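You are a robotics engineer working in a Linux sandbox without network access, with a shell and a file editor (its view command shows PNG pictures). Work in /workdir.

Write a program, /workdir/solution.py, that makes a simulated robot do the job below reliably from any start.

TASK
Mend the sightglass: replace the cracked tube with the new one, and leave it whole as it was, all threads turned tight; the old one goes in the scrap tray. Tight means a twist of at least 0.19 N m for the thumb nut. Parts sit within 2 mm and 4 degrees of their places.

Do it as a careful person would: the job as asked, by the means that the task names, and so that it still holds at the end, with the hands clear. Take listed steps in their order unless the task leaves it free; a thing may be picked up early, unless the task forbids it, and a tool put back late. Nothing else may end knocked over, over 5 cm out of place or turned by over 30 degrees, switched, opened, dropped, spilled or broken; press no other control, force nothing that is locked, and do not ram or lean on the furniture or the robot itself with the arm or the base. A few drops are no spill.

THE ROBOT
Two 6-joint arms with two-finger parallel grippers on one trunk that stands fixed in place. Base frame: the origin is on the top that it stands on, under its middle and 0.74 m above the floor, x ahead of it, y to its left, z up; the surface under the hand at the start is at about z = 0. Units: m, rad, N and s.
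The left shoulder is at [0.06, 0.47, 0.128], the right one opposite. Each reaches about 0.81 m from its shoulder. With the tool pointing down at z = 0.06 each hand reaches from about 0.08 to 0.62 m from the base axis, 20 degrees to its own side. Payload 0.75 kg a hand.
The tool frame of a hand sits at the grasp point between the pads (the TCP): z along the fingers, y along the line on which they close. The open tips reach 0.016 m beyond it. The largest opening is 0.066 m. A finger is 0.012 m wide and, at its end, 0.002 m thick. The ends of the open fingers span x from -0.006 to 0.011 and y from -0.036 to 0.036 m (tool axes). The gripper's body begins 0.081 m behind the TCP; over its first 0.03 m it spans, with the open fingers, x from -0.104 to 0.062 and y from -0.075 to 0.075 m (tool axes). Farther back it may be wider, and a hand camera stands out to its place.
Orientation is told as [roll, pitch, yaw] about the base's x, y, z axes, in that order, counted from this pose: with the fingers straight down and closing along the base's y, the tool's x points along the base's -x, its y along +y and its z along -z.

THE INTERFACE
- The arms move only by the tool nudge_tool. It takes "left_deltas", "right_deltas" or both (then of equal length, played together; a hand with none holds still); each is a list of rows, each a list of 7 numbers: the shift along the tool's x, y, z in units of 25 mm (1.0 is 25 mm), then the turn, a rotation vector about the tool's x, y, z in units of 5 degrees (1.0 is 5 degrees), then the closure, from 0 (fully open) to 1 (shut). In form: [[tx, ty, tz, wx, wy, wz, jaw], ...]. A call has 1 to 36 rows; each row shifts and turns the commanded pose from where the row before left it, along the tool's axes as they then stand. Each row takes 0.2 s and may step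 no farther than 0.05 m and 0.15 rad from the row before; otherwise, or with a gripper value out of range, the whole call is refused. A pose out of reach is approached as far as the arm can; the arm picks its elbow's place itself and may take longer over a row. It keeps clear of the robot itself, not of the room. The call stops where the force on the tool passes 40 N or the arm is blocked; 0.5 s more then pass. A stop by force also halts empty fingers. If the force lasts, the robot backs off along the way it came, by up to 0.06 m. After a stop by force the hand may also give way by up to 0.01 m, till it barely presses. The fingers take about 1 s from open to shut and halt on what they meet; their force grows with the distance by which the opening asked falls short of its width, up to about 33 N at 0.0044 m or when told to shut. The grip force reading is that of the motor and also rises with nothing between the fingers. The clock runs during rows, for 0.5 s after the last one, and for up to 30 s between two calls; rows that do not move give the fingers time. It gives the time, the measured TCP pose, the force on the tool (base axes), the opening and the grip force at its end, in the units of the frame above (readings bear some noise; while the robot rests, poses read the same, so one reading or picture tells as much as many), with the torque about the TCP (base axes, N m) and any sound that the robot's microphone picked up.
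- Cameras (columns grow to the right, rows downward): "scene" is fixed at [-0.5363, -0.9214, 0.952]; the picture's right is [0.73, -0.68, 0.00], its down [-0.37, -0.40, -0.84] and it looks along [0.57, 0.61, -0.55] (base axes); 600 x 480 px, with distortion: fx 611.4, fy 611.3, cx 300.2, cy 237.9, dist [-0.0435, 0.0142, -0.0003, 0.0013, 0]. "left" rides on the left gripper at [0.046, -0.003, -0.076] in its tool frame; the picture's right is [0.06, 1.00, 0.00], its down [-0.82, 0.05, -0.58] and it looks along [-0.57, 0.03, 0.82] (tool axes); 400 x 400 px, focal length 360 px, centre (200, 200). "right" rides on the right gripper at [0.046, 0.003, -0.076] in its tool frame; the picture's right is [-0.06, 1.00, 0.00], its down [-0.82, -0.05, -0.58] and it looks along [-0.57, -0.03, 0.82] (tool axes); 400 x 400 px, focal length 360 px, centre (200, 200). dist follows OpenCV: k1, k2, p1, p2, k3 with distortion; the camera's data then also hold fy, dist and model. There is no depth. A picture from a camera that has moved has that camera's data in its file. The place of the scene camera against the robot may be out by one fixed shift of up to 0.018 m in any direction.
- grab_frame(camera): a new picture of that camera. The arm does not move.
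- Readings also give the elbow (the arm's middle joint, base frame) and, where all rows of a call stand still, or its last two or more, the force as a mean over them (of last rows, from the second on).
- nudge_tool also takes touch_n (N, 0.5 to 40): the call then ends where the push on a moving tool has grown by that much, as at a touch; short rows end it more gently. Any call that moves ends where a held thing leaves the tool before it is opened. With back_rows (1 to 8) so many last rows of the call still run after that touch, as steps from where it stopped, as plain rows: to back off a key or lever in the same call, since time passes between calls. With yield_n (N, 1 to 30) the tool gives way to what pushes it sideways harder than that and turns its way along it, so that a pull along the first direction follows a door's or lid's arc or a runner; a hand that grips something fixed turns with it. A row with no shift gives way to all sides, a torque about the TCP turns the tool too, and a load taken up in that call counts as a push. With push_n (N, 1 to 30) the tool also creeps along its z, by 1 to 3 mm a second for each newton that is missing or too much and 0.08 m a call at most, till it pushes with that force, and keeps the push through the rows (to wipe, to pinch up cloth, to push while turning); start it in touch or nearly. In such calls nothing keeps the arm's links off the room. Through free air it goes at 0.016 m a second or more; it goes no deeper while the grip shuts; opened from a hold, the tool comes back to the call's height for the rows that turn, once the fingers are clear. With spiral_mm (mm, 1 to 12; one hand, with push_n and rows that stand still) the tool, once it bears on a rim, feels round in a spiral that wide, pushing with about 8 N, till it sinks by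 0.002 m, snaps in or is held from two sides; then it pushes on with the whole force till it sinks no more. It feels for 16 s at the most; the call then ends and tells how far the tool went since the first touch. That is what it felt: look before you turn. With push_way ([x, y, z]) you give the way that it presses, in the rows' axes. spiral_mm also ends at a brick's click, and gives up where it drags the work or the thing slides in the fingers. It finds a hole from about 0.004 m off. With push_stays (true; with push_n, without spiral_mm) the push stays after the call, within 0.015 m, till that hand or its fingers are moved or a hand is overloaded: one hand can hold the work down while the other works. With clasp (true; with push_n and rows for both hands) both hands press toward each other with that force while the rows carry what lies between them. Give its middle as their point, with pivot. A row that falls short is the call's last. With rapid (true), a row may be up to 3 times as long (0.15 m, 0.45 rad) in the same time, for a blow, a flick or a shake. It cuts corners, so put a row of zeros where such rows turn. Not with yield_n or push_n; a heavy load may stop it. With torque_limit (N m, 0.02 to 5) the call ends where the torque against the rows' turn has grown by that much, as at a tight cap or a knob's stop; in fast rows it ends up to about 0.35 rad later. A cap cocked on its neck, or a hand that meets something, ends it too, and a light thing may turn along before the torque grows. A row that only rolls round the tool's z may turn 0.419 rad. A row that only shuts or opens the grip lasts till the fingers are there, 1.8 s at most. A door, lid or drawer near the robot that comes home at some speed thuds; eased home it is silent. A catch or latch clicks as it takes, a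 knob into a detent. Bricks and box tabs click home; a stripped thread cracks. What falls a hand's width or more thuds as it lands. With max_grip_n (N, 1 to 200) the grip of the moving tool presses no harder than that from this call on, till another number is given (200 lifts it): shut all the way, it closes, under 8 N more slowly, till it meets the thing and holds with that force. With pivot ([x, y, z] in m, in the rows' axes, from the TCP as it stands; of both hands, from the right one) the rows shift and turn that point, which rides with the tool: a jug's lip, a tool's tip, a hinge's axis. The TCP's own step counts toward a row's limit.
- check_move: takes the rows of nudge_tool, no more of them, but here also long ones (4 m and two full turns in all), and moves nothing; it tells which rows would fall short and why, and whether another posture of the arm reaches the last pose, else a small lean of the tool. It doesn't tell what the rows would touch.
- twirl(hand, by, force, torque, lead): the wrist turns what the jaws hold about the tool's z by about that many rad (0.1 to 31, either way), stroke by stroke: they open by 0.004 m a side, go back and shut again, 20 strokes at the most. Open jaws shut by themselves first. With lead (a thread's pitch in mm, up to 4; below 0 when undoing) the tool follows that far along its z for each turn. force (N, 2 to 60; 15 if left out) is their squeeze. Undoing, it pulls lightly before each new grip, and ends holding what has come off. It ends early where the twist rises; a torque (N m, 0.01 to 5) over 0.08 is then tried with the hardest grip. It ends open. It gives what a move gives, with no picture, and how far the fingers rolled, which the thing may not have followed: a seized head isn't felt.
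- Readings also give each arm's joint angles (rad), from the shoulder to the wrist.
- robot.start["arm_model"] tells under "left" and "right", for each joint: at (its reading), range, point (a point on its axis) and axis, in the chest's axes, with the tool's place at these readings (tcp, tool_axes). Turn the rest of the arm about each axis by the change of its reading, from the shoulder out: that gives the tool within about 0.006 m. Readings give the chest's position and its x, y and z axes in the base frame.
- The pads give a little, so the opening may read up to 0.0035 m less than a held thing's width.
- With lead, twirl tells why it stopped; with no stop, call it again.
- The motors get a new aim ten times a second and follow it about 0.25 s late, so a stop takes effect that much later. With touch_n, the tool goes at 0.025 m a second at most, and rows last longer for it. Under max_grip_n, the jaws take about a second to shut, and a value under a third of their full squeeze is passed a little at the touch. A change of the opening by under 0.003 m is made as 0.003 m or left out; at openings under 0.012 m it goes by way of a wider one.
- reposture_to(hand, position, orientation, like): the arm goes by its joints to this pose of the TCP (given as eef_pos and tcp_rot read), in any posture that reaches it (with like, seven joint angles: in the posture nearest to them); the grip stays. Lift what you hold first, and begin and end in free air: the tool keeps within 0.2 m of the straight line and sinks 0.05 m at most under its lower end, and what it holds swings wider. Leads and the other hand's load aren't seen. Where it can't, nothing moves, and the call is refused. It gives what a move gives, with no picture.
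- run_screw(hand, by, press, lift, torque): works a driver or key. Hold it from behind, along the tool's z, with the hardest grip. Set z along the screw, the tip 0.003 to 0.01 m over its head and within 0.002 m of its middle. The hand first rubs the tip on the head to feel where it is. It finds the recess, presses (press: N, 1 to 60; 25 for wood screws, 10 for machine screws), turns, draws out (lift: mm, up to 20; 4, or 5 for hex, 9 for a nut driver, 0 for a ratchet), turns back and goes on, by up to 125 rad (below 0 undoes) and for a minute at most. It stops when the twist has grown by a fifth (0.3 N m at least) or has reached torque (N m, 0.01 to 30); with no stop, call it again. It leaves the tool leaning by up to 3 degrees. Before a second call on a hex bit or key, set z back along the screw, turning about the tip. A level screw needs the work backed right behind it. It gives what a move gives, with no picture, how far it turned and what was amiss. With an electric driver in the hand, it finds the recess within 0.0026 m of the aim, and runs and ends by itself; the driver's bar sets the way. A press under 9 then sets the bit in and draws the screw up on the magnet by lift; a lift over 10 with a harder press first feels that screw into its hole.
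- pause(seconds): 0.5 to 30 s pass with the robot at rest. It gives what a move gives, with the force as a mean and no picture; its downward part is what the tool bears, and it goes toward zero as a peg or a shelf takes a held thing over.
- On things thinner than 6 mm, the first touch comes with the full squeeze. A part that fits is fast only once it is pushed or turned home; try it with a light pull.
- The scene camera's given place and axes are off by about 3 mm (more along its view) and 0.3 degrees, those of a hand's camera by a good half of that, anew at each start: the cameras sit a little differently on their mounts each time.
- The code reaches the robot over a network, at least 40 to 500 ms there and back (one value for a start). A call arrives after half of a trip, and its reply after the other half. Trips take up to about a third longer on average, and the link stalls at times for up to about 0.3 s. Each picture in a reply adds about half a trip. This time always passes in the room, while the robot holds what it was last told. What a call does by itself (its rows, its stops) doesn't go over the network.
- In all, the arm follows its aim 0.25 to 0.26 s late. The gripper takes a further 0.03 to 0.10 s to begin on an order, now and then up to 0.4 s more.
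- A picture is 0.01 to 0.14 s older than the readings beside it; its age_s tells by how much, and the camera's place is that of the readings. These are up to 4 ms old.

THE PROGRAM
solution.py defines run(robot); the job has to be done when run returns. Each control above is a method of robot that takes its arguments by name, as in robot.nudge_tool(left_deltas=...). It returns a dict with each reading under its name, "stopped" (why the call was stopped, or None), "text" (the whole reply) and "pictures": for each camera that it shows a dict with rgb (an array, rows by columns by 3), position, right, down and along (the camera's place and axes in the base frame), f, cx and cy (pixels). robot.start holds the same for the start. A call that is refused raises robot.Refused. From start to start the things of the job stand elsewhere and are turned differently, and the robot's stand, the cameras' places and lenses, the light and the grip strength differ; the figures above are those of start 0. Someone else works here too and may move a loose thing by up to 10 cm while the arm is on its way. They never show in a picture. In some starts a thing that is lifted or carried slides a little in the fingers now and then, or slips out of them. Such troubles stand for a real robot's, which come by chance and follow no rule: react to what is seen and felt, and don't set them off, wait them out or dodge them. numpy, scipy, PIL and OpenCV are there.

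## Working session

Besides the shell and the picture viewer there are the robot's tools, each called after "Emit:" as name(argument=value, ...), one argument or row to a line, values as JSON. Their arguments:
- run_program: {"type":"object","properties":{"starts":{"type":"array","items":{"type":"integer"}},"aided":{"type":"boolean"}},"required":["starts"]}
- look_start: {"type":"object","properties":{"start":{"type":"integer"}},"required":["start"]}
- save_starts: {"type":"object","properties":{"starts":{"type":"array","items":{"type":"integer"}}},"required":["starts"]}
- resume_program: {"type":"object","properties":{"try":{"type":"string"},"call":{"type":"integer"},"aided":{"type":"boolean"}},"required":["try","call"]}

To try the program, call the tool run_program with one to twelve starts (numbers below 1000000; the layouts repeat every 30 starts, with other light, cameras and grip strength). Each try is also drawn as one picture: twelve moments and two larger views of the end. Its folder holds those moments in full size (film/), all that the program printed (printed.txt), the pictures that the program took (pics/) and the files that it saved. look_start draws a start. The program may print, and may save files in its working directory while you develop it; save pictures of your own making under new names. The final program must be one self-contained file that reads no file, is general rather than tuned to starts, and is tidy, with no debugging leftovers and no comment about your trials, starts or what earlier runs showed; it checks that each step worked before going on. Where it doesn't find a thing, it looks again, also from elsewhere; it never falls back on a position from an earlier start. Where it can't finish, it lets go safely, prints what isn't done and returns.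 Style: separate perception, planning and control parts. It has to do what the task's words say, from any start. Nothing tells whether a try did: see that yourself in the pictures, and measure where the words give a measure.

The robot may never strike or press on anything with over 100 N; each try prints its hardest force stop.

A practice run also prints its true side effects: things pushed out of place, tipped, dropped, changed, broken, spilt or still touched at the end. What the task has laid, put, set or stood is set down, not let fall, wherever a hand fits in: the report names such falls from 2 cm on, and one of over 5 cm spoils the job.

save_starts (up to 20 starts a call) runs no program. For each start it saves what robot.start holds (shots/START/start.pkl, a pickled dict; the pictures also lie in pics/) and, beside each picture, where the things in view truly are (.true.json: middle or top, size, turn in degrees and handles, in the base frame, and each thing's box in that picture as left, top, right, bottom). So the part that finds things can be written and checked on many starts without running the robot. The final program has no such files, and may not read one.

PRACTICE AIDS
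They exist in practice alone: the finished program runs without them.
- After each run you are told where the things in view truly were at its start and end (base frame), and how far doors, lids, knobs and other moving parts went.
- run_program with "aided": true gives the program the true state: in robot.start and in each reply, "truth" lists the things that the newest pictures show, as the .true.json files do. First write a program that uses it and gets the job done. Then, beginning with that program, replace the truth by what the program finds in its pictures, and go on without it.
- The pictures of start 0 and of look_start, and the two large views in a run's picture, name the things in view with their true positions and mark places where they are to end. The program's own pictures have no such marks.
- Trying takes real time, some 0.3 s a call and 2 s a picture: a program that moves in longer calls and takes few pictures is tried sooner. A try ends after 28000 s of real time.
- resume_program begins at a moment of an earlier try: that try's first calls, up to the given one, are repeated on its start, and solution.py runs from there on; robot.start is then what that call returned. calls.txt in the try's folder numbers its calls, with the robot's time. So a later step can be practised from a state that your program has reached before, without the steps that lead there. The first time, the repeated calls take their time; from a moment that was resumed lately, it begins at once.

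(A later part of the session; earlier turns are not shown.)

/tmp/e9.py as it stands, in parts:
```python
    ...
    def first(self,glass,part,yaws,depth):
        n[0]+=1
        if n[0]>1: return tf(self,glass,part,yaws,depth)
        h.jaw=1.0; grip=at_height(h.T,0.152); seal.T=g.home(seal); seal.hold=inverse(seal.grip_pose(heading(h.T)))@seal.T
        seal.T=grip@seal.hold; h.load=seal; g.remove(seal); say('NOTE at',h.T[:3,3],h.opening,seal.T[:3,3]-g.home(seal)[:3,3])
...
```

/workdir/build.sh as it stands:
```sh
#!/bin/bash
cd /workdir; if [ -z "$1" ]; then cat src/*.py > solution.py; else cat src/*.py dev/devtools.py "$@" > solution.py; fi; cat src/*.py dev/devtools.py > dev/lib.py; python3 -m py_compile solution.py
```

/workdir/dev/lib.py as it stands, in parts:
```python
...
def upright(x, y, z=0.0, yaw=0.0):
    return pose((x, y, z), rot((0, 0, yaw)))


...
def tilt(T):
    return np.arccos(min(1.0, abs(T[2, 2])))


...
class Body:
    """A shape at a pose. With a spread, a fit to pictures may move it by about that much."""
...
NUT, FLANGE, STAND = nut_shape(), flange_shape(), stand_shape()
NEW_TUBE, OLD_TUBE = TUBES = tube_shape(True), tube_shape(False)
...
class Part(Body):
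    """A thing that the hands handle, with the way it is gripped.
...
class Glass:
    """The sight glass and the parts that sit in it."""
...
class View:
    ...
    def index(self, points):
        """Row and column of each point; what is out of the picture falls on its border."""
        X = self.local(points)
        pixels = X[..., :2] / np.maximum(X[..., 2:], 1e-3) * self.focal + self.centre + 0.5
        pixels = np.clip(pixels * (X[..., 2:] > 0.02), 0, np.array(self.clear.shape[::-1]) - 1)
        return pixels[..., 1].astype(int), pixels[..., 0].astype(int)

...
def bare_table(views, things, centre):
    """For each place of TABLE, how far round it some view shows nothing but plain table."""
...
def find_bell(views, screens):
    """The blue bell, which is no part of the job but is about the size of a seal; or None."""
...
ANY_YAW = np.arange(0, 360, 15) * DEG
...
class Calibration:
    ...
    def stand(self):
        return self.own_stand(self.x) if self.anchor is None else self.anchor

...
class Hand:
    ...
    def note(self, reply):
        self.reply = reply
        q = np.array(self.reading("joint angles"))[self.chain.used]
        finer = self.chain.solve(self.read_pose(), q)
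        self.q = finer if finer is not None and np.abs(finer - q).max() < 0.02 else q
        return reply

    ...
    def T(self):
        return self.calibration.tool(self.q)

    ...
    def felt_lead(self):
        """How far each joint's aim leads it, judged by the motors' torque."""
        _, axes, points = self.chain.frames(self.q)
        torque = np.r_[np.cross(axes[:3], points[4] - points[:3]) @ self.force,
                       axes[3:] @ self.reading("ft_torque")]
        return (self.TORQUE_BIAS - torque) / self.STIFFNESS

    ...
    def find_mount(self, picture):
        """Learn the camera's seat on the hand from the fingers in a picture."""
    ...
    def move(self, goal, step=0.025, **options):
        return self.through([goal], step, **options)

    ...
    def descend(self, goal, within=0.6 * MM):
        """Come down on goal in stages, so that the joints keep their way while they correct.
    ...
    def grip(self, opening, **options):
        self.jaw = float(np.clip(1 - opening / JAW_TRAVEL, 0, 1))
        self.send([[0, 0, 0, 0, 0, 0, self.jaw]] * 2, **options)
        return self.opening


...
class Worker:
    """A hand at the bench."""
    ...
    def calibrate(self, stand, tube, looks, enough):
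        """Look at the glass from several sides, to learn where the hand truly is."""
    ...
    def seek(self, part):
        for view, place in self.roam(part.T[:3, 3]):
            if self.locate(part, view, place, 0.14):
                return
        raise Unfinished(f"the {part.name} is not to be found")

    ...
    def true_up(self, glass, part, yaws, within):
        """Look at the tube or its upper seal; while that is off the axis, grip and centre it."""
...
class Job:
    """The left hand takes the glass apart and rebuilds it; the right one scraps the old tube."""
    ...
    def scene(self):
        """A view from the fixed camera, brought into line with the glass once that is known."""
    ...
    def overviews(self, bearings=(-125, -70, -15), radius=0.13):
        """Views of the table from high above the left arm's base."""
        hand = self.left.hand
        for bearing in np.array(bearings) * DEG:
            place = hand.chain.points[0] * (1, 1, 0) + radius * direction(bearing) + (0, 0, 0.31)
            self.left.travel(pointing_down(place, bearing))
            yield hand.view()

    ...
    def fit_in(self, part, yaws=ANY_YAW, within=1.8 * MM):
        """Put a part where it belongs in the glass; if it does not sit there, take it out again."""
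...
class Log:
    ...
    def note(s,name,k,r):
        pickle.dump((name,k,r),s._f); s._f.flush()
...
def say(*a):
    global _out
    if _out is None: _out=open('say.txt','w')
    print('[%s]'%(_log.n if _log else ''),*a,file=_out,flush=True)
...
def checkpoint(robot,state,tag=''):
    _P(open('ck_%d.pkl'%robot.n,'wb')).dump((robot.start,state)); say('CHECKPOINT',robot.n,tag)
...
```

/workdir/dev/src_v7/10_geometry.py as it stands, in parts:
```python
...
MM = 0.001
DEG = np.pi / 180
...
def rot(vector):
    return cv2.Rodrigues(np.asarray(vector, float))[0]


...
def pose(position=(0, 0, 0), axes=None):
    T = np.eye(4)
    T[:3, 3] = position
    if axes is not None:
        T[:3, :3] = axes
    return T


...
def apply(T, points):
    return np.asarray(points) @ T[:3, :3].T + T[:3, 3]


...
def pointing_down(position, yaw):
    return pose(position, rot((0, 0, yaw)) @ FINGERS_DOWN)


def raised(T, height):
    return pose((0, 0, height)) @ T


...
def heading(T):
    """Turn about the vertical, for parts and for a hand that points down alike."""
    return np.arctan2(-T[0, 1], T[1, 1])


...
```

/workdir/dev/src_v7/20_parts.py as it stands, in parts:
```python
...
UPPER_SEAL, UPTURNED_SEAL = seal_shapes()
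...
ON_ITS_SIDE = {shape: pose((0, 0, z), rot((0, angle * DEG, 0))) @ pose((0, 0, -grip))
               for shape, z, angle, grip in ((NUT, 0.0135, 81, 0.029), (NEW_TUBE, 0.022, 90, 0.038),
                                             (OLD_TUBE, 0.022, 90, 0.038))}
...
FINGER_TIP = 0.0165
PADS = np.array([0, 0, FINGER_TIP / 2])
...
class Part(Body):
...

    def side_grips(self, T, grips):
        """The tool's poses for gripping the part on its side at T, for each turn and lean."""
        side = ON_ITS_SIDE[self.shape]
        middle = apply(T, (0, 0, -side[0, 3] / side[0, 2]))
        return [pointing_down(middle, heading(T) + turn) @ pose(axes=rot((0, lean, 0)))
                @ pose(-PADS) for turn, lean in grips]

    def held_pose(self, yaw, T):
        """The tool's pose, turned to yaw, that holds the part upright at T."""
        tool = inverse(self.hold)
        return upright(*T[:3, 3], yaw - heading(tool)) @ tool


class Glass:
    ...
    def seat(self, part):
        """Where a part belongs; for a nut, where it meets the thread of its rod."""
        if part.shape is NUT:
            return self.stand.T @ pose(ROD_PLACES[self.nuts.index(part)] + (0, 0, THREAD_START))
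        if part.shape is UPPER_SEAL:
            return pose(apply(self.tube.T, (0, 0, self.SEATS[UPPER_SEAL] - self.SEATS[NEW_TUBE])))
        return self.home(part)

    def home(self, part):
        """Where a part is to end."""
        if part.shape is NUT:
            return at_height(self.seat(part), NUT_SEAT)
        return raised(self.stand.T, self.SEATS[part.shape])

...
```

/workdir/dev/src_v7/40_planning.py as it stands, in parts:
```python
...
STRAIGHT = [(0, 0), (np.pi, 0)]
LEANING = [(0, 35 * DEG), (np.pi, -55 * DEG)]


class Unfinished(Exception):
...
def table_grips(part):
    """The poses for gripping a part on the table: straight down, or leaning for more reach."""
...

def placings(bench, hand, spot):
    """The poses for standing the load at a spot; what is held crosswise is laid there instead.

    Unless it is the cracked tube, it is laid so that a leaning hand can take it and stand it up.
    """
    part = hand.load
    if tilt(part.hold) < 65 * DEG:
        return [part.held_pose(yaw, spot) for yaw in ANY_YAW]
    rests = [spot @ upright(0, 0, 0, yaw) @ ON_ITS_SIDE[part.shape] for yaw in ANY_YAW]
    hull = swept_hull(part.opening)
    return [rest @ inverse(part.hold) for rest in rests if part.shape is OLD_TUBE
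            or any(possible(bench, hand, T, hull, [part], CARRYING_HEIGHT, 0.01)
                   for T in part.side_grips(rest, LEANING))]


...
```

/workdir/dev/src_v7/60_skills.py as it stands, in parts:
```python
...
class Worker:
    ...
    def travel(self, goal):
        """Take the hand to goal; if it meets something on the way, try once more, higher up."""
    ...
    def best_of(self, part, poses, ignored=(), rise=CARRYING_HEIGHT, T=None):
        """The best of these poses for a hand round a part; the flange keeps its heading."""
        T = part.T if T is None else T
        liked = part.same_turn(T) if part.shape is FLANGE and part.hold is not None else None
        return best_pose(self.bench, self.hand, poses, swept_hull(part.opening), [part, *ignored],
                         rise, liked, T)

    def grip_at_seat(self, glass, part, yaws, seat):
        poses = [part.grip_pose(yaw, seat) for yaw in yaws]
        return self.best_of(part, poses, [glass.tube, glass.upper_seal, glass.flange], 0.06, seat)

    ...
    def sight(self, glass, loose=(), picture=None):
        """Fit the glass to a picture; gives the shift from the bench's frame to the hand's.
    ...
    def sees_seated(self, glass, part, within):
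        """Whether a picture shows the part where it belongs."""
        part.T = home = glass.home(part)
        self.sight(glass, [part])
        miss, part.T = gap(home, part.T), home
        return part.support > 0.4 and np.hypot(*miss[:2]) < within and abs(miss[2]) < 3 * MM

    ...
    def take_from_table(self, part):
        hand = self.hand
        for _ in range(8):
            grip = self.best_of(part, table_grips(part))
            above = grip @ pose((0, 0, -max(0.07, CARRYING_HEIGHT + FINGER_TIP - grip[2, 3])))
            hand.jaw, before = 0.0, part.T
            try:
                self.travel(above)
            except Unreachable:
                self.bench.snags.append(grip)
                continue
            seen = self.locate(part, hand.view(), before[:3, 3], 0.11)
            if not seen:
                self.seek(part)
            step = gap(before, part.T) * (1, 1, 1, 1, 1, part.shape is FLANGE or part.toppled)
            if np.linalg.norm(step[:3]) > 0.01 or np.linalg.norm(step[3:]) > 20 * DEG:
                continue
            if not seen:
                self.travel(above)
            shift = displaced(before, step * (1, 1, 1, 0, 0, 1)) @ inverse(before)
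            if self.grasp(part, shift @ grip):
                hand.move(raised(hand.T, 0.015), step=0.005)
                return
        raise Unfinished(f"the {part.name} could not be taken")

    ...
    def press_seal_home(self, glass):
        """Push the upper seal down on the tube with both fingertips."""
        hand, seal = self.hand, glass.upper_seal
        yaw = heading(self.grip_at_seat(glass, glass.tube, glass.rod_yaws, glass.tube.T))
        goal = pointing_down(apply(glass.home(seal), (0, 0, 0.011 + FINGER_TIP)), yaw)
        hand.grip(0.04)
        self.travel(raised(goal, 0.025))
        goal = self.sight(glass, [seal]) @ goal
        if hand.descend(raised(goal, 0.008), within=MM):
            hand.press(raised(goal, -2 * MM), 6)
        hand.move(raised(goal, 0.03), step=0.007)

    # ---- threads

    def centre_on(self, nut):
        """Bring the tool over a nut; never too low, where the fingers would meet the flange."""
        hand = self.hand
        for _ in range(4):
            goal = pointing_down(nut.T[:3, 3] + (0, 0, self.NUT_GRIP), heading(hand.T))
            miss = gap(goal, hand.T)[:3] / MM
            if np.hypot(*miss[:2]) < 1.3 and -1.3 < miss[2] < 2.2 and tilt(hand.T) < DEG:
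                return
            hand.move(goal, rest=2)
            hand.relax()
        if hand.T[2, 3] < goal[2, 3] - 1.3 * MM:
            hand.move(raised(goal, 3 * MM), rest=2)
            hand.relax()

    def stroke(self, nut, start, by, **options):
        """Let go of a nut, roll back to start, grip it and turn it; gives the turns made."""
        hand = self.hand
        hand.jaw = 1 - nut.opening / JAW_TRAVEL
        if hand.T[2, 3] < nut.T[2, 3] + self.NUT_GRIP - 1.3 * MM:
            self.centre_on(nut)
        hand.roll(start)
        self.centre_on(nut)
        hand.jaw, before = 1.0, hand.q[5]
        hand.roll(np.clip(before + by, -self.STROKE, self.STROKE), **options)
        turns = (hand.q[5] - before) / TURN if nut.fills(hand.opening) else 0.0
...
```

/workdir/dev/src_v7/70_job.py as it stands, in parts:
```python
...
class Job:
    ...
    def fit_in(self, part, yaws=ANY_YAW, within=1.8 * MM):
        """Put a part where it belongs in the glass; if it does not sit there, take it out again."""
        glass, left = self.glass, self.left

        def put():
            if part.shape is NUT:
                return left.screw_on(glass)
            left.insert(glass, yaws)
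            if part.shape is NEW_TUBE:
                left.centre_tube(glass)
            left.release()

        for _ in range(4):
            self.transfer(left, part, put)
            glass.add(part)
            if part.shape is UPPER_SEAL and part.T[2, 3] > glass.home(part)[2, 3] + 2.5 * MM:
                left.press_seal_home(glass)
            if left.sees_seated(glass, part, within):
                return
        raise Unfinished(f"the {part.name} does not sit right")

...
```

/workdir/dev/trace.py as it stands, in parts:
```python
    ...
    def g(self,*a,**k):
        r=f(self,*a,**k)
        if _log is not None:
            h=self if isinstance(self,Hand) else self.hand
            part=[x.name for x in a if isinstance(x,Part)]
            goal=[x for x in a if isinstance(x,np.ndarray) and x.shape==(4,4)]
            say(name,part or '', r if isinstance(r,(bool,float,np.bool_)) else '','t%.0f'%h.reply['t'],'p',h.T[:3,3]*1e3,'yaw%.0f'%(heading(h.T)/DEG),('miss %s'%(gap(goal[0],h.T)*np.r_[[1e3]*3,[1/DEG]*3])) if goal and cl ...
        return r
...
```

View /tmp/sheet.png

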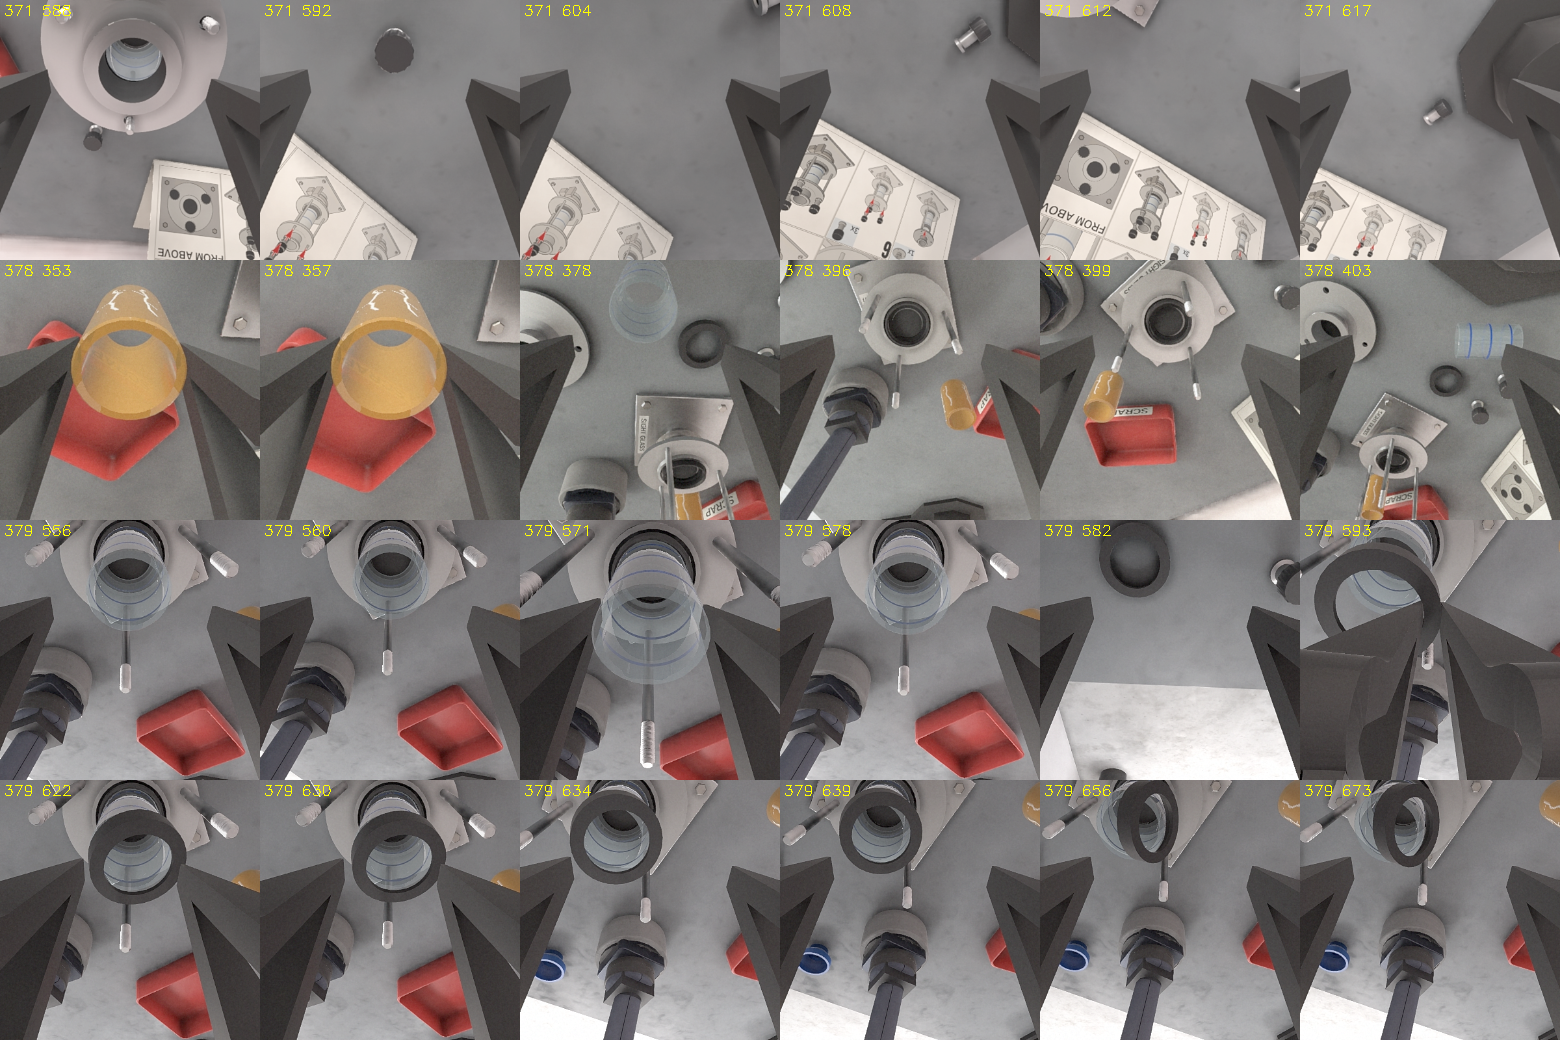

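```bash
cd /workdir; cat dev/devtools.py | head -120; sed -n 1,251p src/35_finding.py | grep -n "def " ; sed -n '/^def find_on_glass/,/^def /p' src/35_finding.py
```

```text
# ---------------- dev tools ----------------
import pickle, json, sys, os, time
np.set_printoptions(precision=2, suppress=True, linewidth=220)
class Log:
    def __init__(s,robot,replay=None):
        s._r=robot; s.start=robot.start; s.Refused=robot.Refused; s.n=0; s.t=0; s.old=[]
        if replay:
            L=readlog('/workdir/runs/'+replay[0]); s.start=L[0][2]; s.old=L[1:replay[1]+1]
        s.truth=s.start.get('truth')
        s._f=open('log.pkl','wb'); s.note('start',{},s.start)
    def note(s,name,k,r):
        pickle.dump((name,k,r),s._f); s._f.flush()
    def __getattr__(s,name):
        def f(**k):
            if s.n<len(s.old):
                n0,k0,r=s.old[s.n]
                if n0!=name: raise RuntimeError('replay differs at %d: %s %s'%(s.n+1,n0,name))
            else:
                try: r=getattr(s._r,name)(**k)
                except s.Refused as e: r=dict(refused=str(e))
            s.n+=1; s.note(name,k,r)
            if 'refused' in r: raise s.Refused(r['refused'])
            s.truth=r.get('truth',s.truth); s.t=r.get('t',s.t); return r
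        return f
def readlog(d):
    f=open(d+'/log.pkl','rb'); o=[]
    while True:
        try: o.append(pickle.load(f))
        except EOFError: return o
_out=None; _log=None
def say(*a):
    global _out
    if _out is None: _out=open('say.txt','w')
    print('[%s]'%(_log.n if _log else ''),*a,file=_out,flush=True)
def extra(r): return [l for l in r['text'].split('\n') if not l.startswith(('left_','right_','t:','chest','left joints','right joints'))]
def show(h,tag='',goal=None):
    r=h.reply; T=h.T
    say(tag,'t',r['t'],'p',T[:3,3]*1e3,'yaw %.1f tilt %.1f'%(heading(T)/DEG,tilt(T)/DEG),'' if goal is None else 'miss %s'%(gap(goal,T)*np.r_[[1e3]*3,[1/DEG]*3]),'w',h.opening,'g',h.reading('grasp_force'),'F',h.reading('contact_force'),'T',h.reading('ft_torque'),r['stopped'] or '',extra(r) or '')
def truths(log,names=('nut','flange','seal','tube')):
    return '; '.join('%s %s y%s t%s'%(t['name'],t['centre'],t['yaw'],t['tilt']) for t in log.truth if any(n in t['name'] for n in names) and 'centre' in t)
def overlay(view,bodies,sc=1.5):
    im=cv2.resize(view.rgb,None,fx=sc,fy=sc,interpolation=cv2.INTER_CUBIC); im=(255*(im/255.)**0.7).astype(np.uint8)
    for b in bodies:
        o=Outline(view,b,bodies)
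        if not len(o.own): continue
        o.search(5); w=o.match(1.0)[1]
        for u,k in zip(o.pixels,w): cv2.circle(im,tuple(np.round((u+.5)*sc-.5).astype(int).tolist()),1,(0,255,0) if k>.5 else (255,0,0),-1)
    return im
def save(ims,path,cols=3):
    h=max(i.shape[0] for i in ims);w=max(i.shape[1] for i in ims); W=np.zeros((h*((len(ims)+cols-1)//cols),w*min(cols,len(ims)),3),np.uint8)
    for k,i in enumerate(ims): W[k//cols*h:k//cols*h+i.shape[0],k%cols*w:k%cols*w+i.shape[1]]=i
    cv2.imwrite(path,W[...,::-1])
class _P(pickle.Pickler):
    def persistent_id(s,o):
        if isinstance(o,Log): return ('robot',)
        if isinstance(o,type) and globals().get(o.__name__) is o and o.__module__==Log.__module__: return ('g',o.__name__)
        if isinstance(o,(Shape,)) or type(o).__name__=='Kind':
            for n,v in list(globals().items()):
                if v is o: return ('g',n)
class _U(pickle.Unpickler):
    def persistent_load(s,p): return s.robot if p[0]=='robot' else globals()[p[1]]
def checkpoint(robot,state,tag=''):
    _P(open('ck_%d.pkl'%robot.n,'wb')).dump((robot.start,state)); say('CHECKPOINT',robot.n,tag)
def restore(robot,run,n):
    u=_U(open('/workdir/runs/%s/ck_%d.pkl'%(run,n),'rb')); u.robot=robot; start,state=u.load()
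    if robot is not None: robot.start=start; robot.n=n
    state[0].bench.__dict__.setdefault('snags',[])
    for w in (state[0].left,state[0].right): w.__dict__.setdefault('trail',[])
    for t in [*state[0].bench.things,state[0].new_tube]:
        if isinstance(t,Part): t.__dict__.setdefault('upturned',False)
    return state
13:def outline_scores(view, edges, bodies, places):
32:def search(views, build, places, turns=(np.eye(3),), count=3, blur=1.5, apart=0.015):
47:def surest(bodies, least=SURE):
53:def yaws(first, last, step):
57:def coloured_places(view, hues, z, count=3, width=0.0):
72:def bare_table(views, things, centre):
88:def in_sight(view, points, screens):
96:def find_on_table(views, shape, places, screens, toppled=False):
98:    def build(T):
120:def find_on_glass(views, part, glass, rise):
135:def find_leaning(view, tube, screens):
146:def glass_guesses(view):
153:def find_large(views, shape, places, turns, screens, blur):
164:def find_leaflet(views, screens):
169:def find_tray(views, screens):
179:def holds_amber(view, tray):
185:def find_bell(views, screens):
194:def find_hold(view, part):
196:    def build(T):
212:def amber_fills(view, seal):
222:def seal_clings(view, tube):
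234:def wears_seal(view, tube):
242:def seat_is_empty(view, seal, tube):
def find_on_glass(views, part, glass, rise):
    """A body where the part has fallen onto the glass, up to rise above its home; or None."""
    floor = glass.home(part)[2, 3]
    level = grid(at_height(glass.stand.T, floor)[:3, 3], 0.05, 2 * MM)
    places = np.concatenate([level + (0, 0, z) for z in np.linspace(0, rise, 4)])
    for twin in glass.seated:
        if twin.shape is part.shape:
            places = places[np.linalg.norm(places[:, :2] - twin.T[:2, 3], axis=1) > 0.022]
    found = []
    for _, T in search(views, lambda T: [Body(part.shape, T)], places, [glass.stand.T[:3, :3]]):
        found.append(Body(part.shape, T, spread(3 * MM, (8 * DEG, 8 * DEG, 3 * DEG))))
        fit(views, found[-1:], 8.0, screens=glass.bodies())
    return surest([body for body in found if -4 * MM < body.T[2, 3] - floor < rise + 4 * MM], 0.55)


def find_leaning(view, tube, screens):
```

```bash
cd /workdir; python3 - <<'E'
import cv2,glob,numpy as np
ims=[]
for n in (593,622,630,634,639,656):
    im=cv2.imread(f'runs/177_start379/pics/{n}_left.png')[0:240,50:330]; im=cv2.resize(im,None,fx=1.85,fy=1.85,interpolation=cv2.INTER_CUBIC); im=(255*(im/255.)**0.55).astype(np.uint8); cv2.putText(im,str(n),(3,15),0,.5,(0,255,255)); ims.append(im)
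cv2.imwrite('/tmp/sheet.png',np.vstack([np.hstack(ims[:3]),np.hstack(ims[3:])]))
E
sed -n 540,606p runs/177_start379/calls.txt | awk '{printf "%s:%s:%s ", $1,$2,substr($4,1,2)}'; echo; echo; sed -n 322,346p runs/177_start378/calls.txt | awk '{printf "%s:%s:%s ", $1,$2,substr($4,1,2)}'; echo; ls runs/177_start379; grep -n "class Chain" -A45 src/50_arm.py; ls shots | head -3; ls shots | wc -l
```

```text
540:802.8:nu 541:803.0:ch 542:803.2:ch 543:811.0:nu 544:811.1:gr 545:812.8:nu 546:814.2:nu 547:815.6:nu 548:817.0:nu 549:818.4:nu 550:819.9:nu 551:821.3:nu 552:822.7:nu 553:824.0:nu 554:825.2:nu 555:826.4:nu 556:827.6:nu 557:828.8:nu 558:830.0:nu 559:831.2:nu 560:832.4:nu 561:833.6:nu 562:834.8:nu 563:836.0:nu 564:837.2:nu 565:838.0:nu 566:839.1:nu 567:840.7:nu 568:840.9:ch 569:842.1:nu 570:842.2:ch 571:844.6:nu 572:844.7:gr 573:846.2:nu 574:847.6:nu 575:849.0:nu 576:850.4:nu 577:851.6:nu 578:852.8:nu 579:854.2:nu 580:854.3:gr 581:854.5:ch 582:854.7:ch 583:857.1:nu 584:857.2:gr 585:857.5:ch 586:857.6:ch 587:859.2:nu 588:859.3:gr 589:861.0:nu 590:863.4:nu 591:864.8:nu 592:866.2:nu 593:867.6:nu 594:869.0:nu 595:870.4:nu 596:871.8:nu 597:873.2:nu 598:874.6:nu 599:876.0:nu 600:877.4:nu 601:879.2:nu 602:879.3:ch 603:879.4:ch 604:881.0:nu 605:881.1:gr 606:882.8:nu 

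322:601.9:nu 323:603.5:nu 324:604.9:nu 325:606.5:nu 326:607.9:nu 327:609.3:nu 328:610.3:nu 329:611.8:nu 330:613.7:nu 331:614.3:ch 332:614.7:ch 333:621.3:nu 334:621.6:gr 335:623.4:nu 336:626.4:nu 337:628.0:nu 338:629.7:nu 339:631.3:nu 340:632.9:nu 341:634.5:nu 342:636.4:nu 343:637.8:nu 344:638.1:ch 345:638.5:ch 346:640.8:nu 
calls.txt
film
film.png
pics
printed.txt
solution.py
11:class Chain:
12-    """Nominal kinematics of one arm, from the robot's own description."""
13-
14-    def __init__(self, model, chest):
15-        self.used = [k for k, axis in enumerate(model["axis"]) if np.linalg.norm(axis) > 0.5]
16-        axes = np.array(model["axis"])[self.used]
17-        self.axes = axes / np.linalg.norm(axes, axis=1)[:, None]
18-        self.points = np.array(model["point"])[self.used] + chest
19-        self.home = np.array(model["at"])[self.used]
20-        self.low, self.high = np.array(model["range"])[self.used].T
21-        self.tool = pose(np.add(model["tcp"], chest), orthonormal(model["tool_axes"]).T)
22-        self.swing_sense, self.roll_sense = np.sign(self.axes[[0, 5], 2])
23-
24-    def frames(self, q):
25-        T, axes, points = np.eye(4), [], []
26-        for axis, point, angle in zip(self.axes, self.points, q - self.home):
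27-            axes.append(T[:3, :3] @ axis)
28-            points.append(apply(T, point))
29-            R = rot(axis * angle)
30-            T = T @ pose(point - R @ point, R)
31-        return T @ self.tool, np.array(axes), np.array(points)
32-
33-    def forward(self, q):
34-        return self.frames(q)[0]
35-
36-    def solve(self, goal, q, forward=None):
37-        """Joint angles near q that put the tool at goal, or None."""
38-        for _ in range(40):
39-            T, axes, points = self.frames(q)
40-            miss = gap(forward(q) if forward else T, goal)
41-            if np.abs(miss).max() < 1e-5:
42-                return q if np.all((q > self.low) & (q < self.high)) else None
43-            J = np.c_[np.cross(axes, T[:3, 3] - points), axes].T
44-            step = J.T @ np.linalg.solve(J @ J.T + 1e-6 * np.eye(6), miss)
45-            q = q + step * min(1.0, 0.4 / np.abs(step).max())
46-        return None
47-
48-
49-class Calibration:
50-    """Where the camera truly is at given joint readings, learnt from views of the stand.
51-
52-    The unknowns are an offset for each joint, the sag of shoulder and elbow under their
53-    load, the camera's seat on the hand, and the place of the stand.
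54-    """
55-
56-    PRIOR = np.r_[np.array([1.2, 0.8, 0.8, 2.5, 2.5, 3.5]) * DEG, 0.02, 0.02,
0
1
10
30
```

View /tmp/sheet.png

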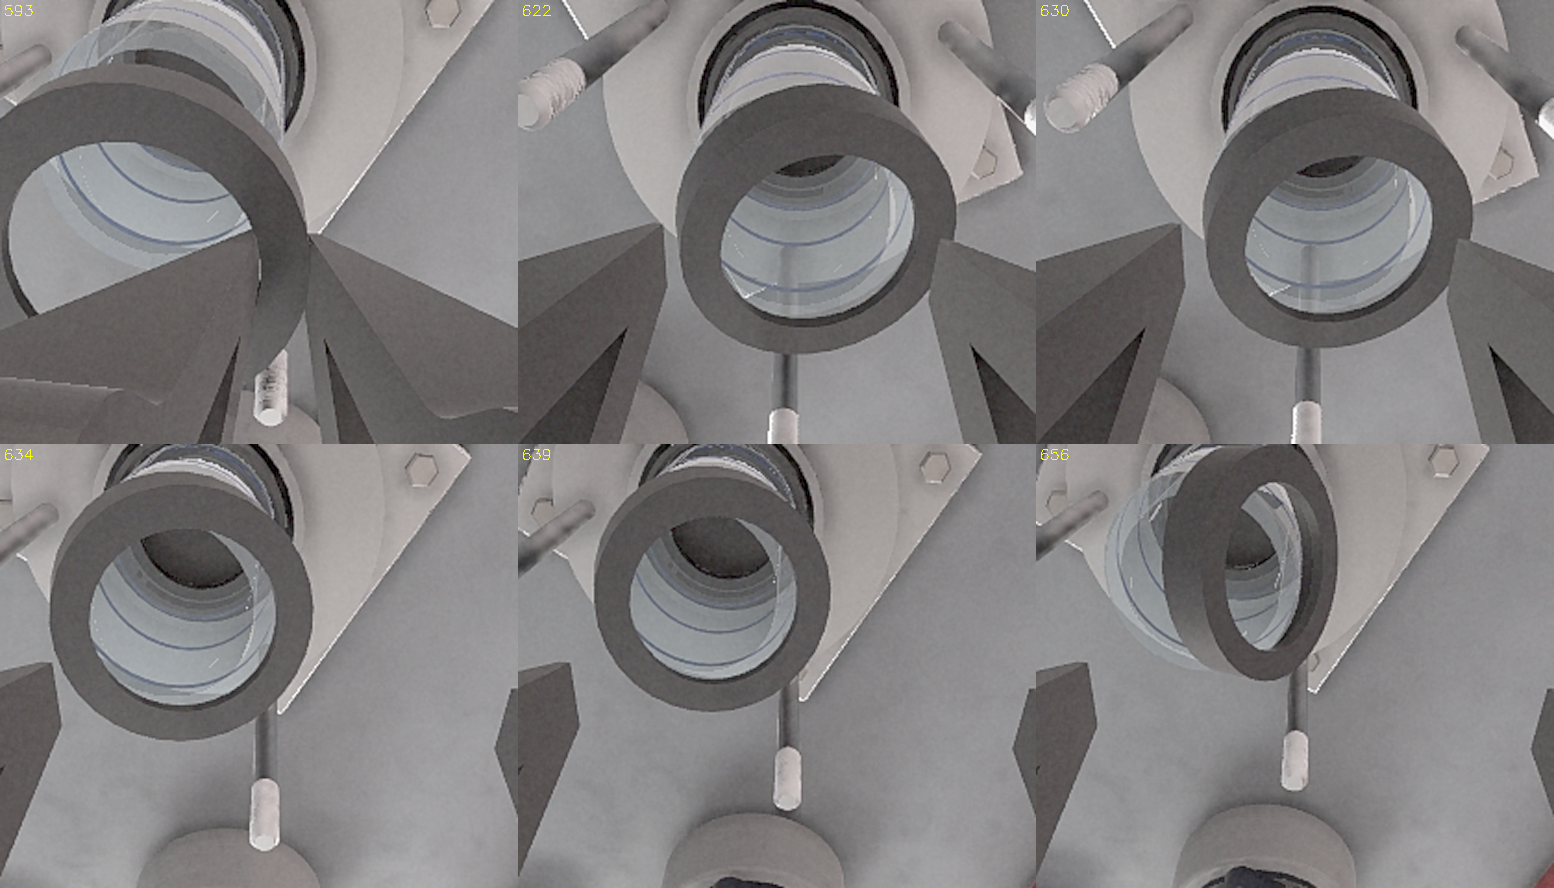

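```bash
cd /workdir; grep -n "^def tilt" -A4 src/10_geometry.py; grep -n "^def heading" -A4 src/10_geometry.py; sed -n '/^def find_hold/,/^def /p' src/35_finding.py
python3 - <<'E'
p='src/20_parts.py'; s=open(p).read()
old=s[s.index('    def side_grips'):s.index('    def held_pose')]
new='''    def side_grips(self, T, grips, rolls=(0,)):
        """The tool's poses for gripping the part on its side at T, for each turn and lean.

        With a roll the hand also leans round the part's axis, and grips it a little higher.
        """
        side = ON_ITS_SIDE[self.shape]
        middle = apply(T, (0, 0, -side[0, 3] / side[0, 2]))
        return [pointing_down(middle + (0, 0, 0.01 * abs(roll)), heading(T) + turn)
                @ pose(axes=rot((roll, 0, 0)) @ rot((0, lean, 0))) @ pose(-PADS)
                for (turn, lean), roll in product(grips, rolls)]

'''
s=s.replace(old,new); open(p,'w').write(s)

p='src/40_planning.py'; s=open(p).read()
s=s.replace('''LEANING = [(0, 35 * DEG), (np.pi, -55 * DEG)]
''','''LEANING = [(0, 35 * DEG), (np.pi, -55 * DEG)]
AWKWARD = list(product((0, np.pi), np.array([-40, -20, 0, 20, 35]) * DEG))
''')
s=s.replace('''def placings(bench''','''def corner_grips(part):
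    """More poses for gripping a part on its side, to get it out of a tight corner."""
    return part.side_grips(part.T, AWKWARD, np.array([0, -12, 12, -24, 24]) * DEG)


def placings(bench''')
open(p,'w').write(s)

p='src/60_skills.py'; s=open(p).read()
s=s.replace('''    def grip_at_seat(self''','''    def grip_on_table(self, part):
        try:
            return self.best_of(part, table_grips(part))
        except Unreachable:
            if not part.toppled:
                raise
        return self.best_of(part, corner_grips(part), T=np.eye(4))

    def grip_at_seat(self''')
s=s.replace("            grip = self.best_of(part, table_grips(part))\n            above","            grip = self.grip_on_table(part)\n            above")
s=s.replace('''        hand.move(raised(goal, 0.03), step=0.007)

    # ---- threads''','''        hand.move(raised(goal, 0.03), step=0.007)

    def nudge_seal(self, glass, yaw):
        """Close the fingers round the upper seal till they just span it, which centres it."""
        hand, tube = self.hand, glass.tube
        self.grip_at_seat(glass, tube, [yaw], glass.home(tube))
        goal = pointing_down(apply(glass.home(glass.upper_seal), (0, 0, FINGER_TIP + MM)), yaw)
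        hand.grip(0.062)
        self.travel(raised(goal, 0.035))
        goal = self.sight(glass) @ goal
        if hand.descend(goal):
            for opening in (0.056, 0.05, 0.062):
                hand.grip(opening)
        hand.move(raised(goal, 0.035), step=0.007)

    def settle_seal(self, glass):
        """Push the upper seal home; while it sits cocked or off the axis, nudge it over first."""
        seal = glass.upper_seal
        if seal.T[2, 3] > glass.home(seal)[2, 3] + 2.5 * MM:
            self.press_seal_home(glass)
        for yaw in glass.rod_yaws:
            if self.sees_seated(glass, seal, 1.6 * MM):
                return
            with suppress(Unreachable):
                self.nudge_seal(glass, yaw)
                self.press_seal_home(glass)

    # ---- threads''')
open(p,'w').write(s)

p='src/70_job.py'; s=open(p).read()
s=s.replace('''            if part.shape is UPPER_SEAL and part.T[2, 3] > glass.home(part)[2, 3] + 2.5 * MM:
                left.press_seal_home(glass)
''','''            if part.shape is UPPER_SEAL:
                left.settle_seal(glass)
''')
open(p,'w').write(s)
E
./build.sh
```

```text
86:def tilt(T):
87-    return np.arccos(min(1.0, abs(T[2, 2])))
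88-
89-
90-def wrapped(angle, period=TURN):
81:def heading(T):
82-    """Turn about the vertical, for parts and for a hand that points down alike."""
83-    return np.arctan2(-T[0, 1], T[1, 1])
84-
85-
def find_hold(view, part):
    """How a part sits in the fingers, between which it may have slid."""
    def build(T):
        return [Body(part.shape, T @ pose(-PADS) @ part.hold)]

    places = grid(0, (0.006, 0.012), MM)[:, [0, 2, 1]] + PADS + (0, 0, 0.004)
    turns = [rot((0, angle * DEG, 0)) for angle in range(-4, 5, 2)]
    guesses = [build(T)[0] for _, T in search([view], build, places, turns, blur=2.0, apart=0.003)]
    unmoved = Body(part.shape, part.hold)
    for body in (unmoved, *guesses):
        slack = 1 if body is unmoved else 3
        body.spread = spread((slack * MM, MM, 0.8 * slack * MM),
                             (0.4 * DEG, 0.4 * slack * DEG, 3 * DEG * (part.shape is FLANGE)))
        fit([view], [body], 5.0)
    best = max(guesses, key=lambda body: body.support)
    return best.T if best.support > unmoved.support + 0.04 else unmoved.T


def amber_fills(view, seal):
```

Emit:
save_starts(
  starts=[371,378,379],
)

```text
shots/371: start.pkl, pics/000_scene.true.json, pics/000_right.true.json, pics/000_left.true.json
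shots/378: start.pkl, pics/000_scene.true.json, pics/000_right.true.json, pics/000_left.true.json
shots/379: start.pkl, pics/000_scene.true.json, pics/000_right.true.json, pics/000_left.true.json
```

```bash
cd /workdir; python3 - <<'E'
p='src/40_planning.py'; s=open(p).read()
s=s.replace("    if tilt(part.hold) < 65 * DEG:\n","    if -part.hold[2, 2] > np.cos(65 * DEG):\n")
open(p,'w').write(s)
E
cat > /tmp/s3.py <<'E'
def setup3(robot,s,stand,seated,table):
    global _log
    now=robot.start; robot=_log=Log(robot); robot.start=pickle.load(open('/workdir/shots/%d/start.pkl'%s,'rb'))
    job=Job(robot)
    for w in (job.left,job.right): w.hand.find_mount(robot.start['pictures'][w.hand.side]); w.hand.note(now)
    left=job.left; h=left.hand; h.lead=np.clip(h.felt_lead(),-h.BAND,h.BAND)
    gi=Glass.__init__
    def init(self,st,tube=None):
        gi(self,st,NEW_TUBE); self.seated=[getattr(self,n) for n in seated]
    Glass.__init__=init
    job.bench.things.append(Body(STAND,pose(stand)))
    h.move(raised(h.T,0.03),step=0.007)
    print('cal',left.calibrate(pose(stand),NEW_TUBE,job.NEAR_LOOKS,5),len(h.calibration.sightings))
    job.bench.things.pop()
    c=h.calibration; c.anchor=c.stand(); g=job.glass=Glass(c.anchor); off=c.anchor[:3,3]-stand
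    job.new_tube=g.tube; g.tube.name='new tube'; job.old_tube=Part('cracked tube',OLD_TUBE,np.eye(4))
    named=dict(tube=g.tube,old=job.old_tube,seal=g.upper_seal,flange=g.flange,n0=g.nuts[0],n1=g.nuts[1],n2=g.nuts[2])
    for n,p in table.items(): named[n].T=upright(p[0]+off[0],p[1]+off[1],0,0)
    b=job.bench; b.things+=[g.stand,g.lower_seal,*named.values()]
    scenes,views=[job.scene()],list(job.overviews())
    for find in (find_leaflet,find_tray):
        f=find([scenes[-1],*views],b.things); b.things+=[f] if f else []
    bell=find_bell([*views,*scenes],b.things); b.things+=[bell] if bell else []
    b.bare_within=bare_table(scenes+views,b.things,g.stand.T[:3,3])
    return job
def report():
    print(''.join(l[:165].rstrip()+'\n' for l in open('say.txt') if any(k in l for k in ('FAILED','NOTE','====','CENTRE','grasp','!!','set_down','GRIP'))))
def attempt(*steps):
    for s in steps:
        say('=====',s.__name__)
        try: s()
        except Exception as e:
            import traceback; say('FAILED',repr(e),' < '.join('%s:%d'%(f.name,f.lineno) for f in traceback.extract_tb(e.__traceback__)[::-1] if f.name not in('g','_traced_send'))); break
    report()
_got=Worker.grip_on_table
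def _g(self,part):
    T=_got(self,part); say('GRIP',part.name,T[:3,3]*1e3,'z',T[:3,2],'y',T[:3,1]); return T
Worker.grip_on_table=_g
E
cat > /tmp/e10.py <<'E'
def run(robot):
    job=setup3(robot,378,np.array([.12,.11,0]),[],dict(tube=(.127,.335),old=(.156,-.041),seal=(.126,.249),flange=(-.044,.239),n0=(-.114,.341),n1=(.196,.239),n2=(.197,.299)))
    job.left.seek(job.new_tube); checkpoint(_log,(job,6))
    attempt(job.put_tube_in)
E
./build.sh dev/trace.py /tmp/s3.py /tmp/e10.py
```

```text
(no output)
```

Emit:
resume_program(
  try="177_start378",
  call=358,
  aided=true,
)

```text
start 378: the program ran to its end; ended at 908 s after 162 calls; force stops 0; side effects: none; picture: runs/179_start378/film.png
truly, at the start (base frame, m): new tube middle [0.065, 0.303, 0.038], turned 127.0 degrees; top flange middle [0.12, 0.11, 0.152], turned -90.0 degrees; thumb nut middle [0.164, 0.11, 0.164], turned -90.0 degrees; thumb nut middle [0.098, 0.148, 0.164], turned -90.0 degrees; thumb nut middle [0.098, 0.072, 0.164], turned -90.0 degrees; cracked tube middle [0.12, 0.11, 0.099], turned -90.0 degrees; scrap tray top [0.261, -0.081, 0.004], turned -124.0 degrees; leaflet middle [0.375, 0.312, 0.133], turned -75.0 degrees
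truly, at the end (base frame, m): rubber seal middle [0.12, 0.111, 0.064], turned -93.0 degrees; new tube middle [0.12, 0.11, 0.099], turned 80.0 degrees; rubber seal middle [0.126, 0.249, 0.006], turned -77.0 degrees; top flange middle [-0.044, 0.239, 0.017], turned -90.0 degrees; thumb nut middle [-0.114, 0.341, 0.018], turned -79.0 degrees; thumb nut middle [0.197, 0.299, 0.018], turned -122.0 degrees; cracked tube middle [0.156, -0.041, 0.038], turned -90.0 degrees; scrap tray top [0.261, -0.081, 0.004], turned -124.0 degrees; scrap tray middle [0.261, -0.081, 0.02], turned -124.0 degrees; can bell middle [-0.15, 0.09, 0.015], turned -77.0 degrees; leaflet middle [0.375, 0.312, 0.133], turned -75.0 degrees
cal True 5
[30] NOTE seek new tube [122.71 336.28   0.  ] [ 89.25 315.69  22.88]
[30] ===== put_tube_in
[49] GRIP new tube [120.65 331.85  34.19] z [ 0.08  0.51 -0.86] y [-0.49  0.77  0.41]
[60] grasp ['new tube'] True t745 p [119.19 331.22  33.6 ] yaw32  w41.6 Fz0 Tz0.00 TRUE [0.125, 0.337] foot -0.009 tilt 90
[80] set_down  True t780 p [-82.54 134.82  68.88] yaw-149  w57.6 Fz-8 Tz-0.12
[81] GRIP new tube [-84.98 126.39  28.76] z [ 0.5   0.29 -0.82] y [ 0.5  -0.86  0.  ]
[90] grasp ['new tube'] True t799 p [-84.82 126.66  29.09] yaw-150  w42.6 Fz6 Tz0.01 TRUE [-0.078, 0.13] foot -0.009 tilt 90
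[111] set_down  True t836 p [-84.44 133.03  77.72] yaw-45  w57.6 Fz-8 Tz-0.21
[112] GRIP new tube [-79.88 128.68  75.  ] z [ 0.  0. -1.] y [0. 1. 0.]
[123] grasp ['new tube'] True t855 p [-80.62 127.7   77.26] yaw0  w42.1 Fz0 Tz0.03 TRUE [-0.077, 0.129] foot 0.001 tilt 0
[148] CENTRE centre_tube new tube [ 0.3  -2.13 62.05] 0.74/297 handz 138.1 Fz-1 TRUE [0.12, 0.108] foot 0.061 tilt 0
[154] CENTRE centre_tube new tube [-0.43  0.12 62.83] 0.71/314 handz 138.6 Fz1 TRUE [0.12, 0.11] foot 0.062 tilt 1
[158] CENTRE sees_seated new tube [-0.27 -0.05 62.  ] 0.74/300 handz 172.6 Fz-6 TRUE [0.12, 0.11] foot 0.061 tilt 0
[162] CENTRE sees_seated new tube [-0.29 -0.07 61.95] 0.75/294 handz 176.7 Fz4 TRUE [0.12, 0.11] foot 0.061 tilt 0
```

```bash
cd /workdir; cat > /tmp/e11.py <<'E'
def run(robot):
    job=setup3(robot,379,np.array([.17,.11,0]),['tube','upper_seal'],dict(old=(.257,-.036),flange=(.007,.238),n0=(.199,.277),n1=(-.104,.199),n2=(.348,.097)))
    g,left=job.glass,job.left; g.flange.T=g.flange.T@upright(0,0,0,15*DEG); checkpoint(_log,(job,7))
    def settle():
        g.upper_seal.T=raised(g.home(g.upper_seal),3*MM); left.settle_seal(g); left.sees_seated(g,g.upper_seal,5*MM)
        left.true_up(g,g.upper_seal,ANY_YAW,1.6*MM)
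    attempt(settle,job.put_flange_on)
E
./build.sh dev/trace.py /tmp/s3.py /tmp/e11.py
```

```text
(no output)
```

Emit:
resume_program(
  try="177_start379",
  call=580,
  aided=true,
)

```text
start 379: the program ran to its end; ended at 1021 s after 122 calls; force stops 0; side effects: none; picture: runs/180_start379/film.png
truly, at the start (base frame, m): new tube middle [0.18, 0.397, 0.038], turned 94.0 degrees; top flange middle [0.17, 0.11, 0.152], turned -90.0 degrees; thumb nut middle [0.214, 0.11, 0.164], turned -90.0 degrees; thumb nut middle [0.148, 0.148, 0.164], turned -90.0 degrees; thumb nut middle [0.148, 0.072, 0.164], turned -90.0 degrees; cracked tube middle [0.17, 0.11, 0.099], turned -90.0 degrees; scrap tray top [0.129, -0.194, 0.004], turned -79.0 degrees; leaflet middle [0.38, 0.432, 0.133], turned -79.0 degrees
truly, at the end (base frame, m): rubber seal middle [0.17, 0.11, 0.063], turned -82.0 degrees; new tube middle [0.17, 0.11, 0.099], turned 10.0 degrees; rubber seal middle [0.17, 0.109, 0.134], turned -118.0 degrees; top flange middle [0.17, 0.109, 0.153], turned -90.0 degrees; thumb nut middle [0.199, 0.277, 0.018], turned 11.0 degrees; thumb nut middle [-0.104, 0.199, 0.018], turned -41.0 degrees; cracked tube middle [0.257, -0.036, 0.038], turned -88.0 degrees; scrap tray top [0.129, -0.194, 0.004], turned -79.0 degrees; can bell middle [-0.1, 0.09, 0.015], turned -77.0 degrees; scrap tray middle [0.129, -0.194, 0.02], turned -79.0 degrees; leaflet middle [0.38, 0.432, 0.133], turned -79.0 degrees
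cal True 5
[26] ===== settle
[37] CENTRE sees_seated upper seal [  1.21  -2.65 129.96] 0.58/210 handz 182.1 Fz-7 TRUE [0.171, 0.107] foot 0.125 tilt 167
[37] NOTE seated upper seal False 0.58 TRUE [0.171, 0.107] foot 0.125 tilt 167
[72] CENTRE sees_seated upper seal [ -0.02  -0.54 129.23] 0.82/211 handz 183.9 Fz-6 TRUE [0.17, 0.109] foot 0.129 tilt 180
[73] CENTRE sees_seated upper seal [  0.01  -0.6  129.2 ] 0.81/210 handz 183.9 Fz-6 TRUE [0.17, 0.109] foot 0.129 tilt 180
[77] CENTRE sees_seated upper seal [ -0.12  -0.64 129.03] 0.82/203 handz 192.9 Fz3 TRUE [0.17, 0.109] foot 0.129 tilt 180
[77] ===== put_flange_on
[78] GRIP top flange [ 11.31 239.57  36.  ] z [ 0.  0. -1.] y [ 0.97 -0.26  0.  ]
[79] NOTE near miss 6 at 12/31 ends 24 62 take_from_table
[92] grasp ['top flange'] True t984 p [ 10.94 237.71  36.86] yaw-105  w49.8 Fz-2 Tz-0.02 TRUE [0.007, 0.238] foot 0.0 tilt 0
[122] CENTRE sees_seated top flange [  0.09  -1.1  135.89] 0.83/244 handz 212.1 Fz-7 TRUE [0.17, 0.109] foot 0.135 tilt 1
```

```bash
cd /workdir; cat > /tmp/e12.py <<'E'
def run(robot):
    job=setup3(robot,371,np.array([.17,.11,0]),['tube','upper_seal','flange'],dict(old=(.115,-.066),n0=(.183,.389),n1=(-.106,.285),n2=(.328,.062)))
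    g=job.glass; job.left.seek(g.nuts[0]); checkpoint(_log,(job,9))
    def nut(): job.fit_in(g.nuts[0])
    attempt(nut)
E
./build.sh dev/trace.py /tmp/s3.py /tmp/e12.py
```

```text
(no output)
```

Emit:
resume_program(
  try="177_start371",
  call=567,
  aided=true,
)

```text
start 371: the program ran to its end; ended at 1096 s after 168 calls; force stops 0; side effects: none; picture: runs/181_start371/film.png
truly, at the start (base frame, m): rubber seal middle [0.17, 0.11, 0.063], turned -90.0 degrees; new tube middle [0.122, 0.29, 0.038], turned 110.0 degrees; top flange middle [0.17, 0.11, 0.152], turned -90.0 degrees; thumb nut middle [0.214, 0.11, 0.164], turned -90.0 degrees; thumb nut middle [0.148, 0.148, 0.164], turned -90.0 degrees; thumb nut middle [0.148, 0.072, 0.164], turned -90.0 degrees; cracked tube middle [0.17, 0.11, 0.099], turned -90.0 degrees; scrap tray top [0.247, -0.11, 0.004], turned -72.0 degrees; leaflet middle [0.494, 0.353, 0.133], turned -96.0 degrees
truly, at the end (base frame, m): rubber seal middle [0.171, 0.11, 0.063], turned -90.0 degrees; new tube middle [0.171, 0.11, 0.099], turned 110.0 degrees; top flange middle [0.17, 0.109, 0.153], turned -90.0 degrees; thumb nut middle [0.214, 0.11, 0.164], turned 82.0 degrees; thumb nut middle [-0.106, 0.285, 0.018], turned -45.0 degrees; thumb nut middle [0.328, 0.062, 0.018], turned -94.0 degrees; cracked tube middle [0.115, -0.066, 0.038], turned -106.0 degrees; scrap tray top [0.247, -0.11, 0.004], turned -72.0 degrees; scrap tray middle [0.247, -0.11, 0.02], turned -72.0 degrees; can bell middle [-0.1, 0.09, 0.015], turned -77.0 degrees; leaflet middle [0.494, 0.353, 0.133], turned -96.0 degrees
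cal True 5
[30] ===== nut
[34] GRIP thumb nut [173.43 396.28  24.69] z [-0.45 -0.25 -0.86] y [ 0.3   0.86 -0.41]
[49] grasp ['thumb nut'] True t907 p [173.66 396.99  24.09] yaw-13  w24.5 Fz3 Tz-0.02 TRUE [0.183, 0.388] foot -0.006 tilt 88
[54]   hold thumb nut [-4.12 -0.43 -0.65 -0.07 -5.28  0.  ] NOTE slid
[73] set_down  True t940 p [ 64.33 244.14  56.95] yaw-165  w36.4 Fz-7 Tz-0.05
[74] GRIP thumb nut [ 67.97 251.5   18.23] z [-0.79 -0.21 -0.57] y [ 0.26 -0.97  0.  ]
[84] grasp ['thumb nut'] True t959 p [ 67.16 245.11  18.17] yaw-162  w25.0 Fz5 Tz-0.10 TRUE [0.049, 0.237] foot -0.008 tilt 80
[89]   hold thumb nut [ 3.49  0.44 -1.35  0.02  3.5   0.  ] NOTE slid
[102] set_down  True t984 p [ 57.09 249.88  70.29] yaw-165  w35.9 Fz-8 Tz-0.08
[103] GRIP thumb nut [ 60.11 249.27  39.  ] z [ 0.  0. -1.] y [ 0.5  -0.87  0.  ]
[113] grasp ['thumb nut'] True t998 p [ 55.41 249.81  40.83] yaw-150  w24.5 Fz1 Tz-0.01 TRUE [0.055, 0.245] foot 0.0 tilt 0
[168] CENTRE sees_seated thumb nut [ 43.78   1.76 146.72] 0.68/75 handz 217.8 Fz-6 TRUE [0.214, 0.11] foot 0.146 tilt 0
```

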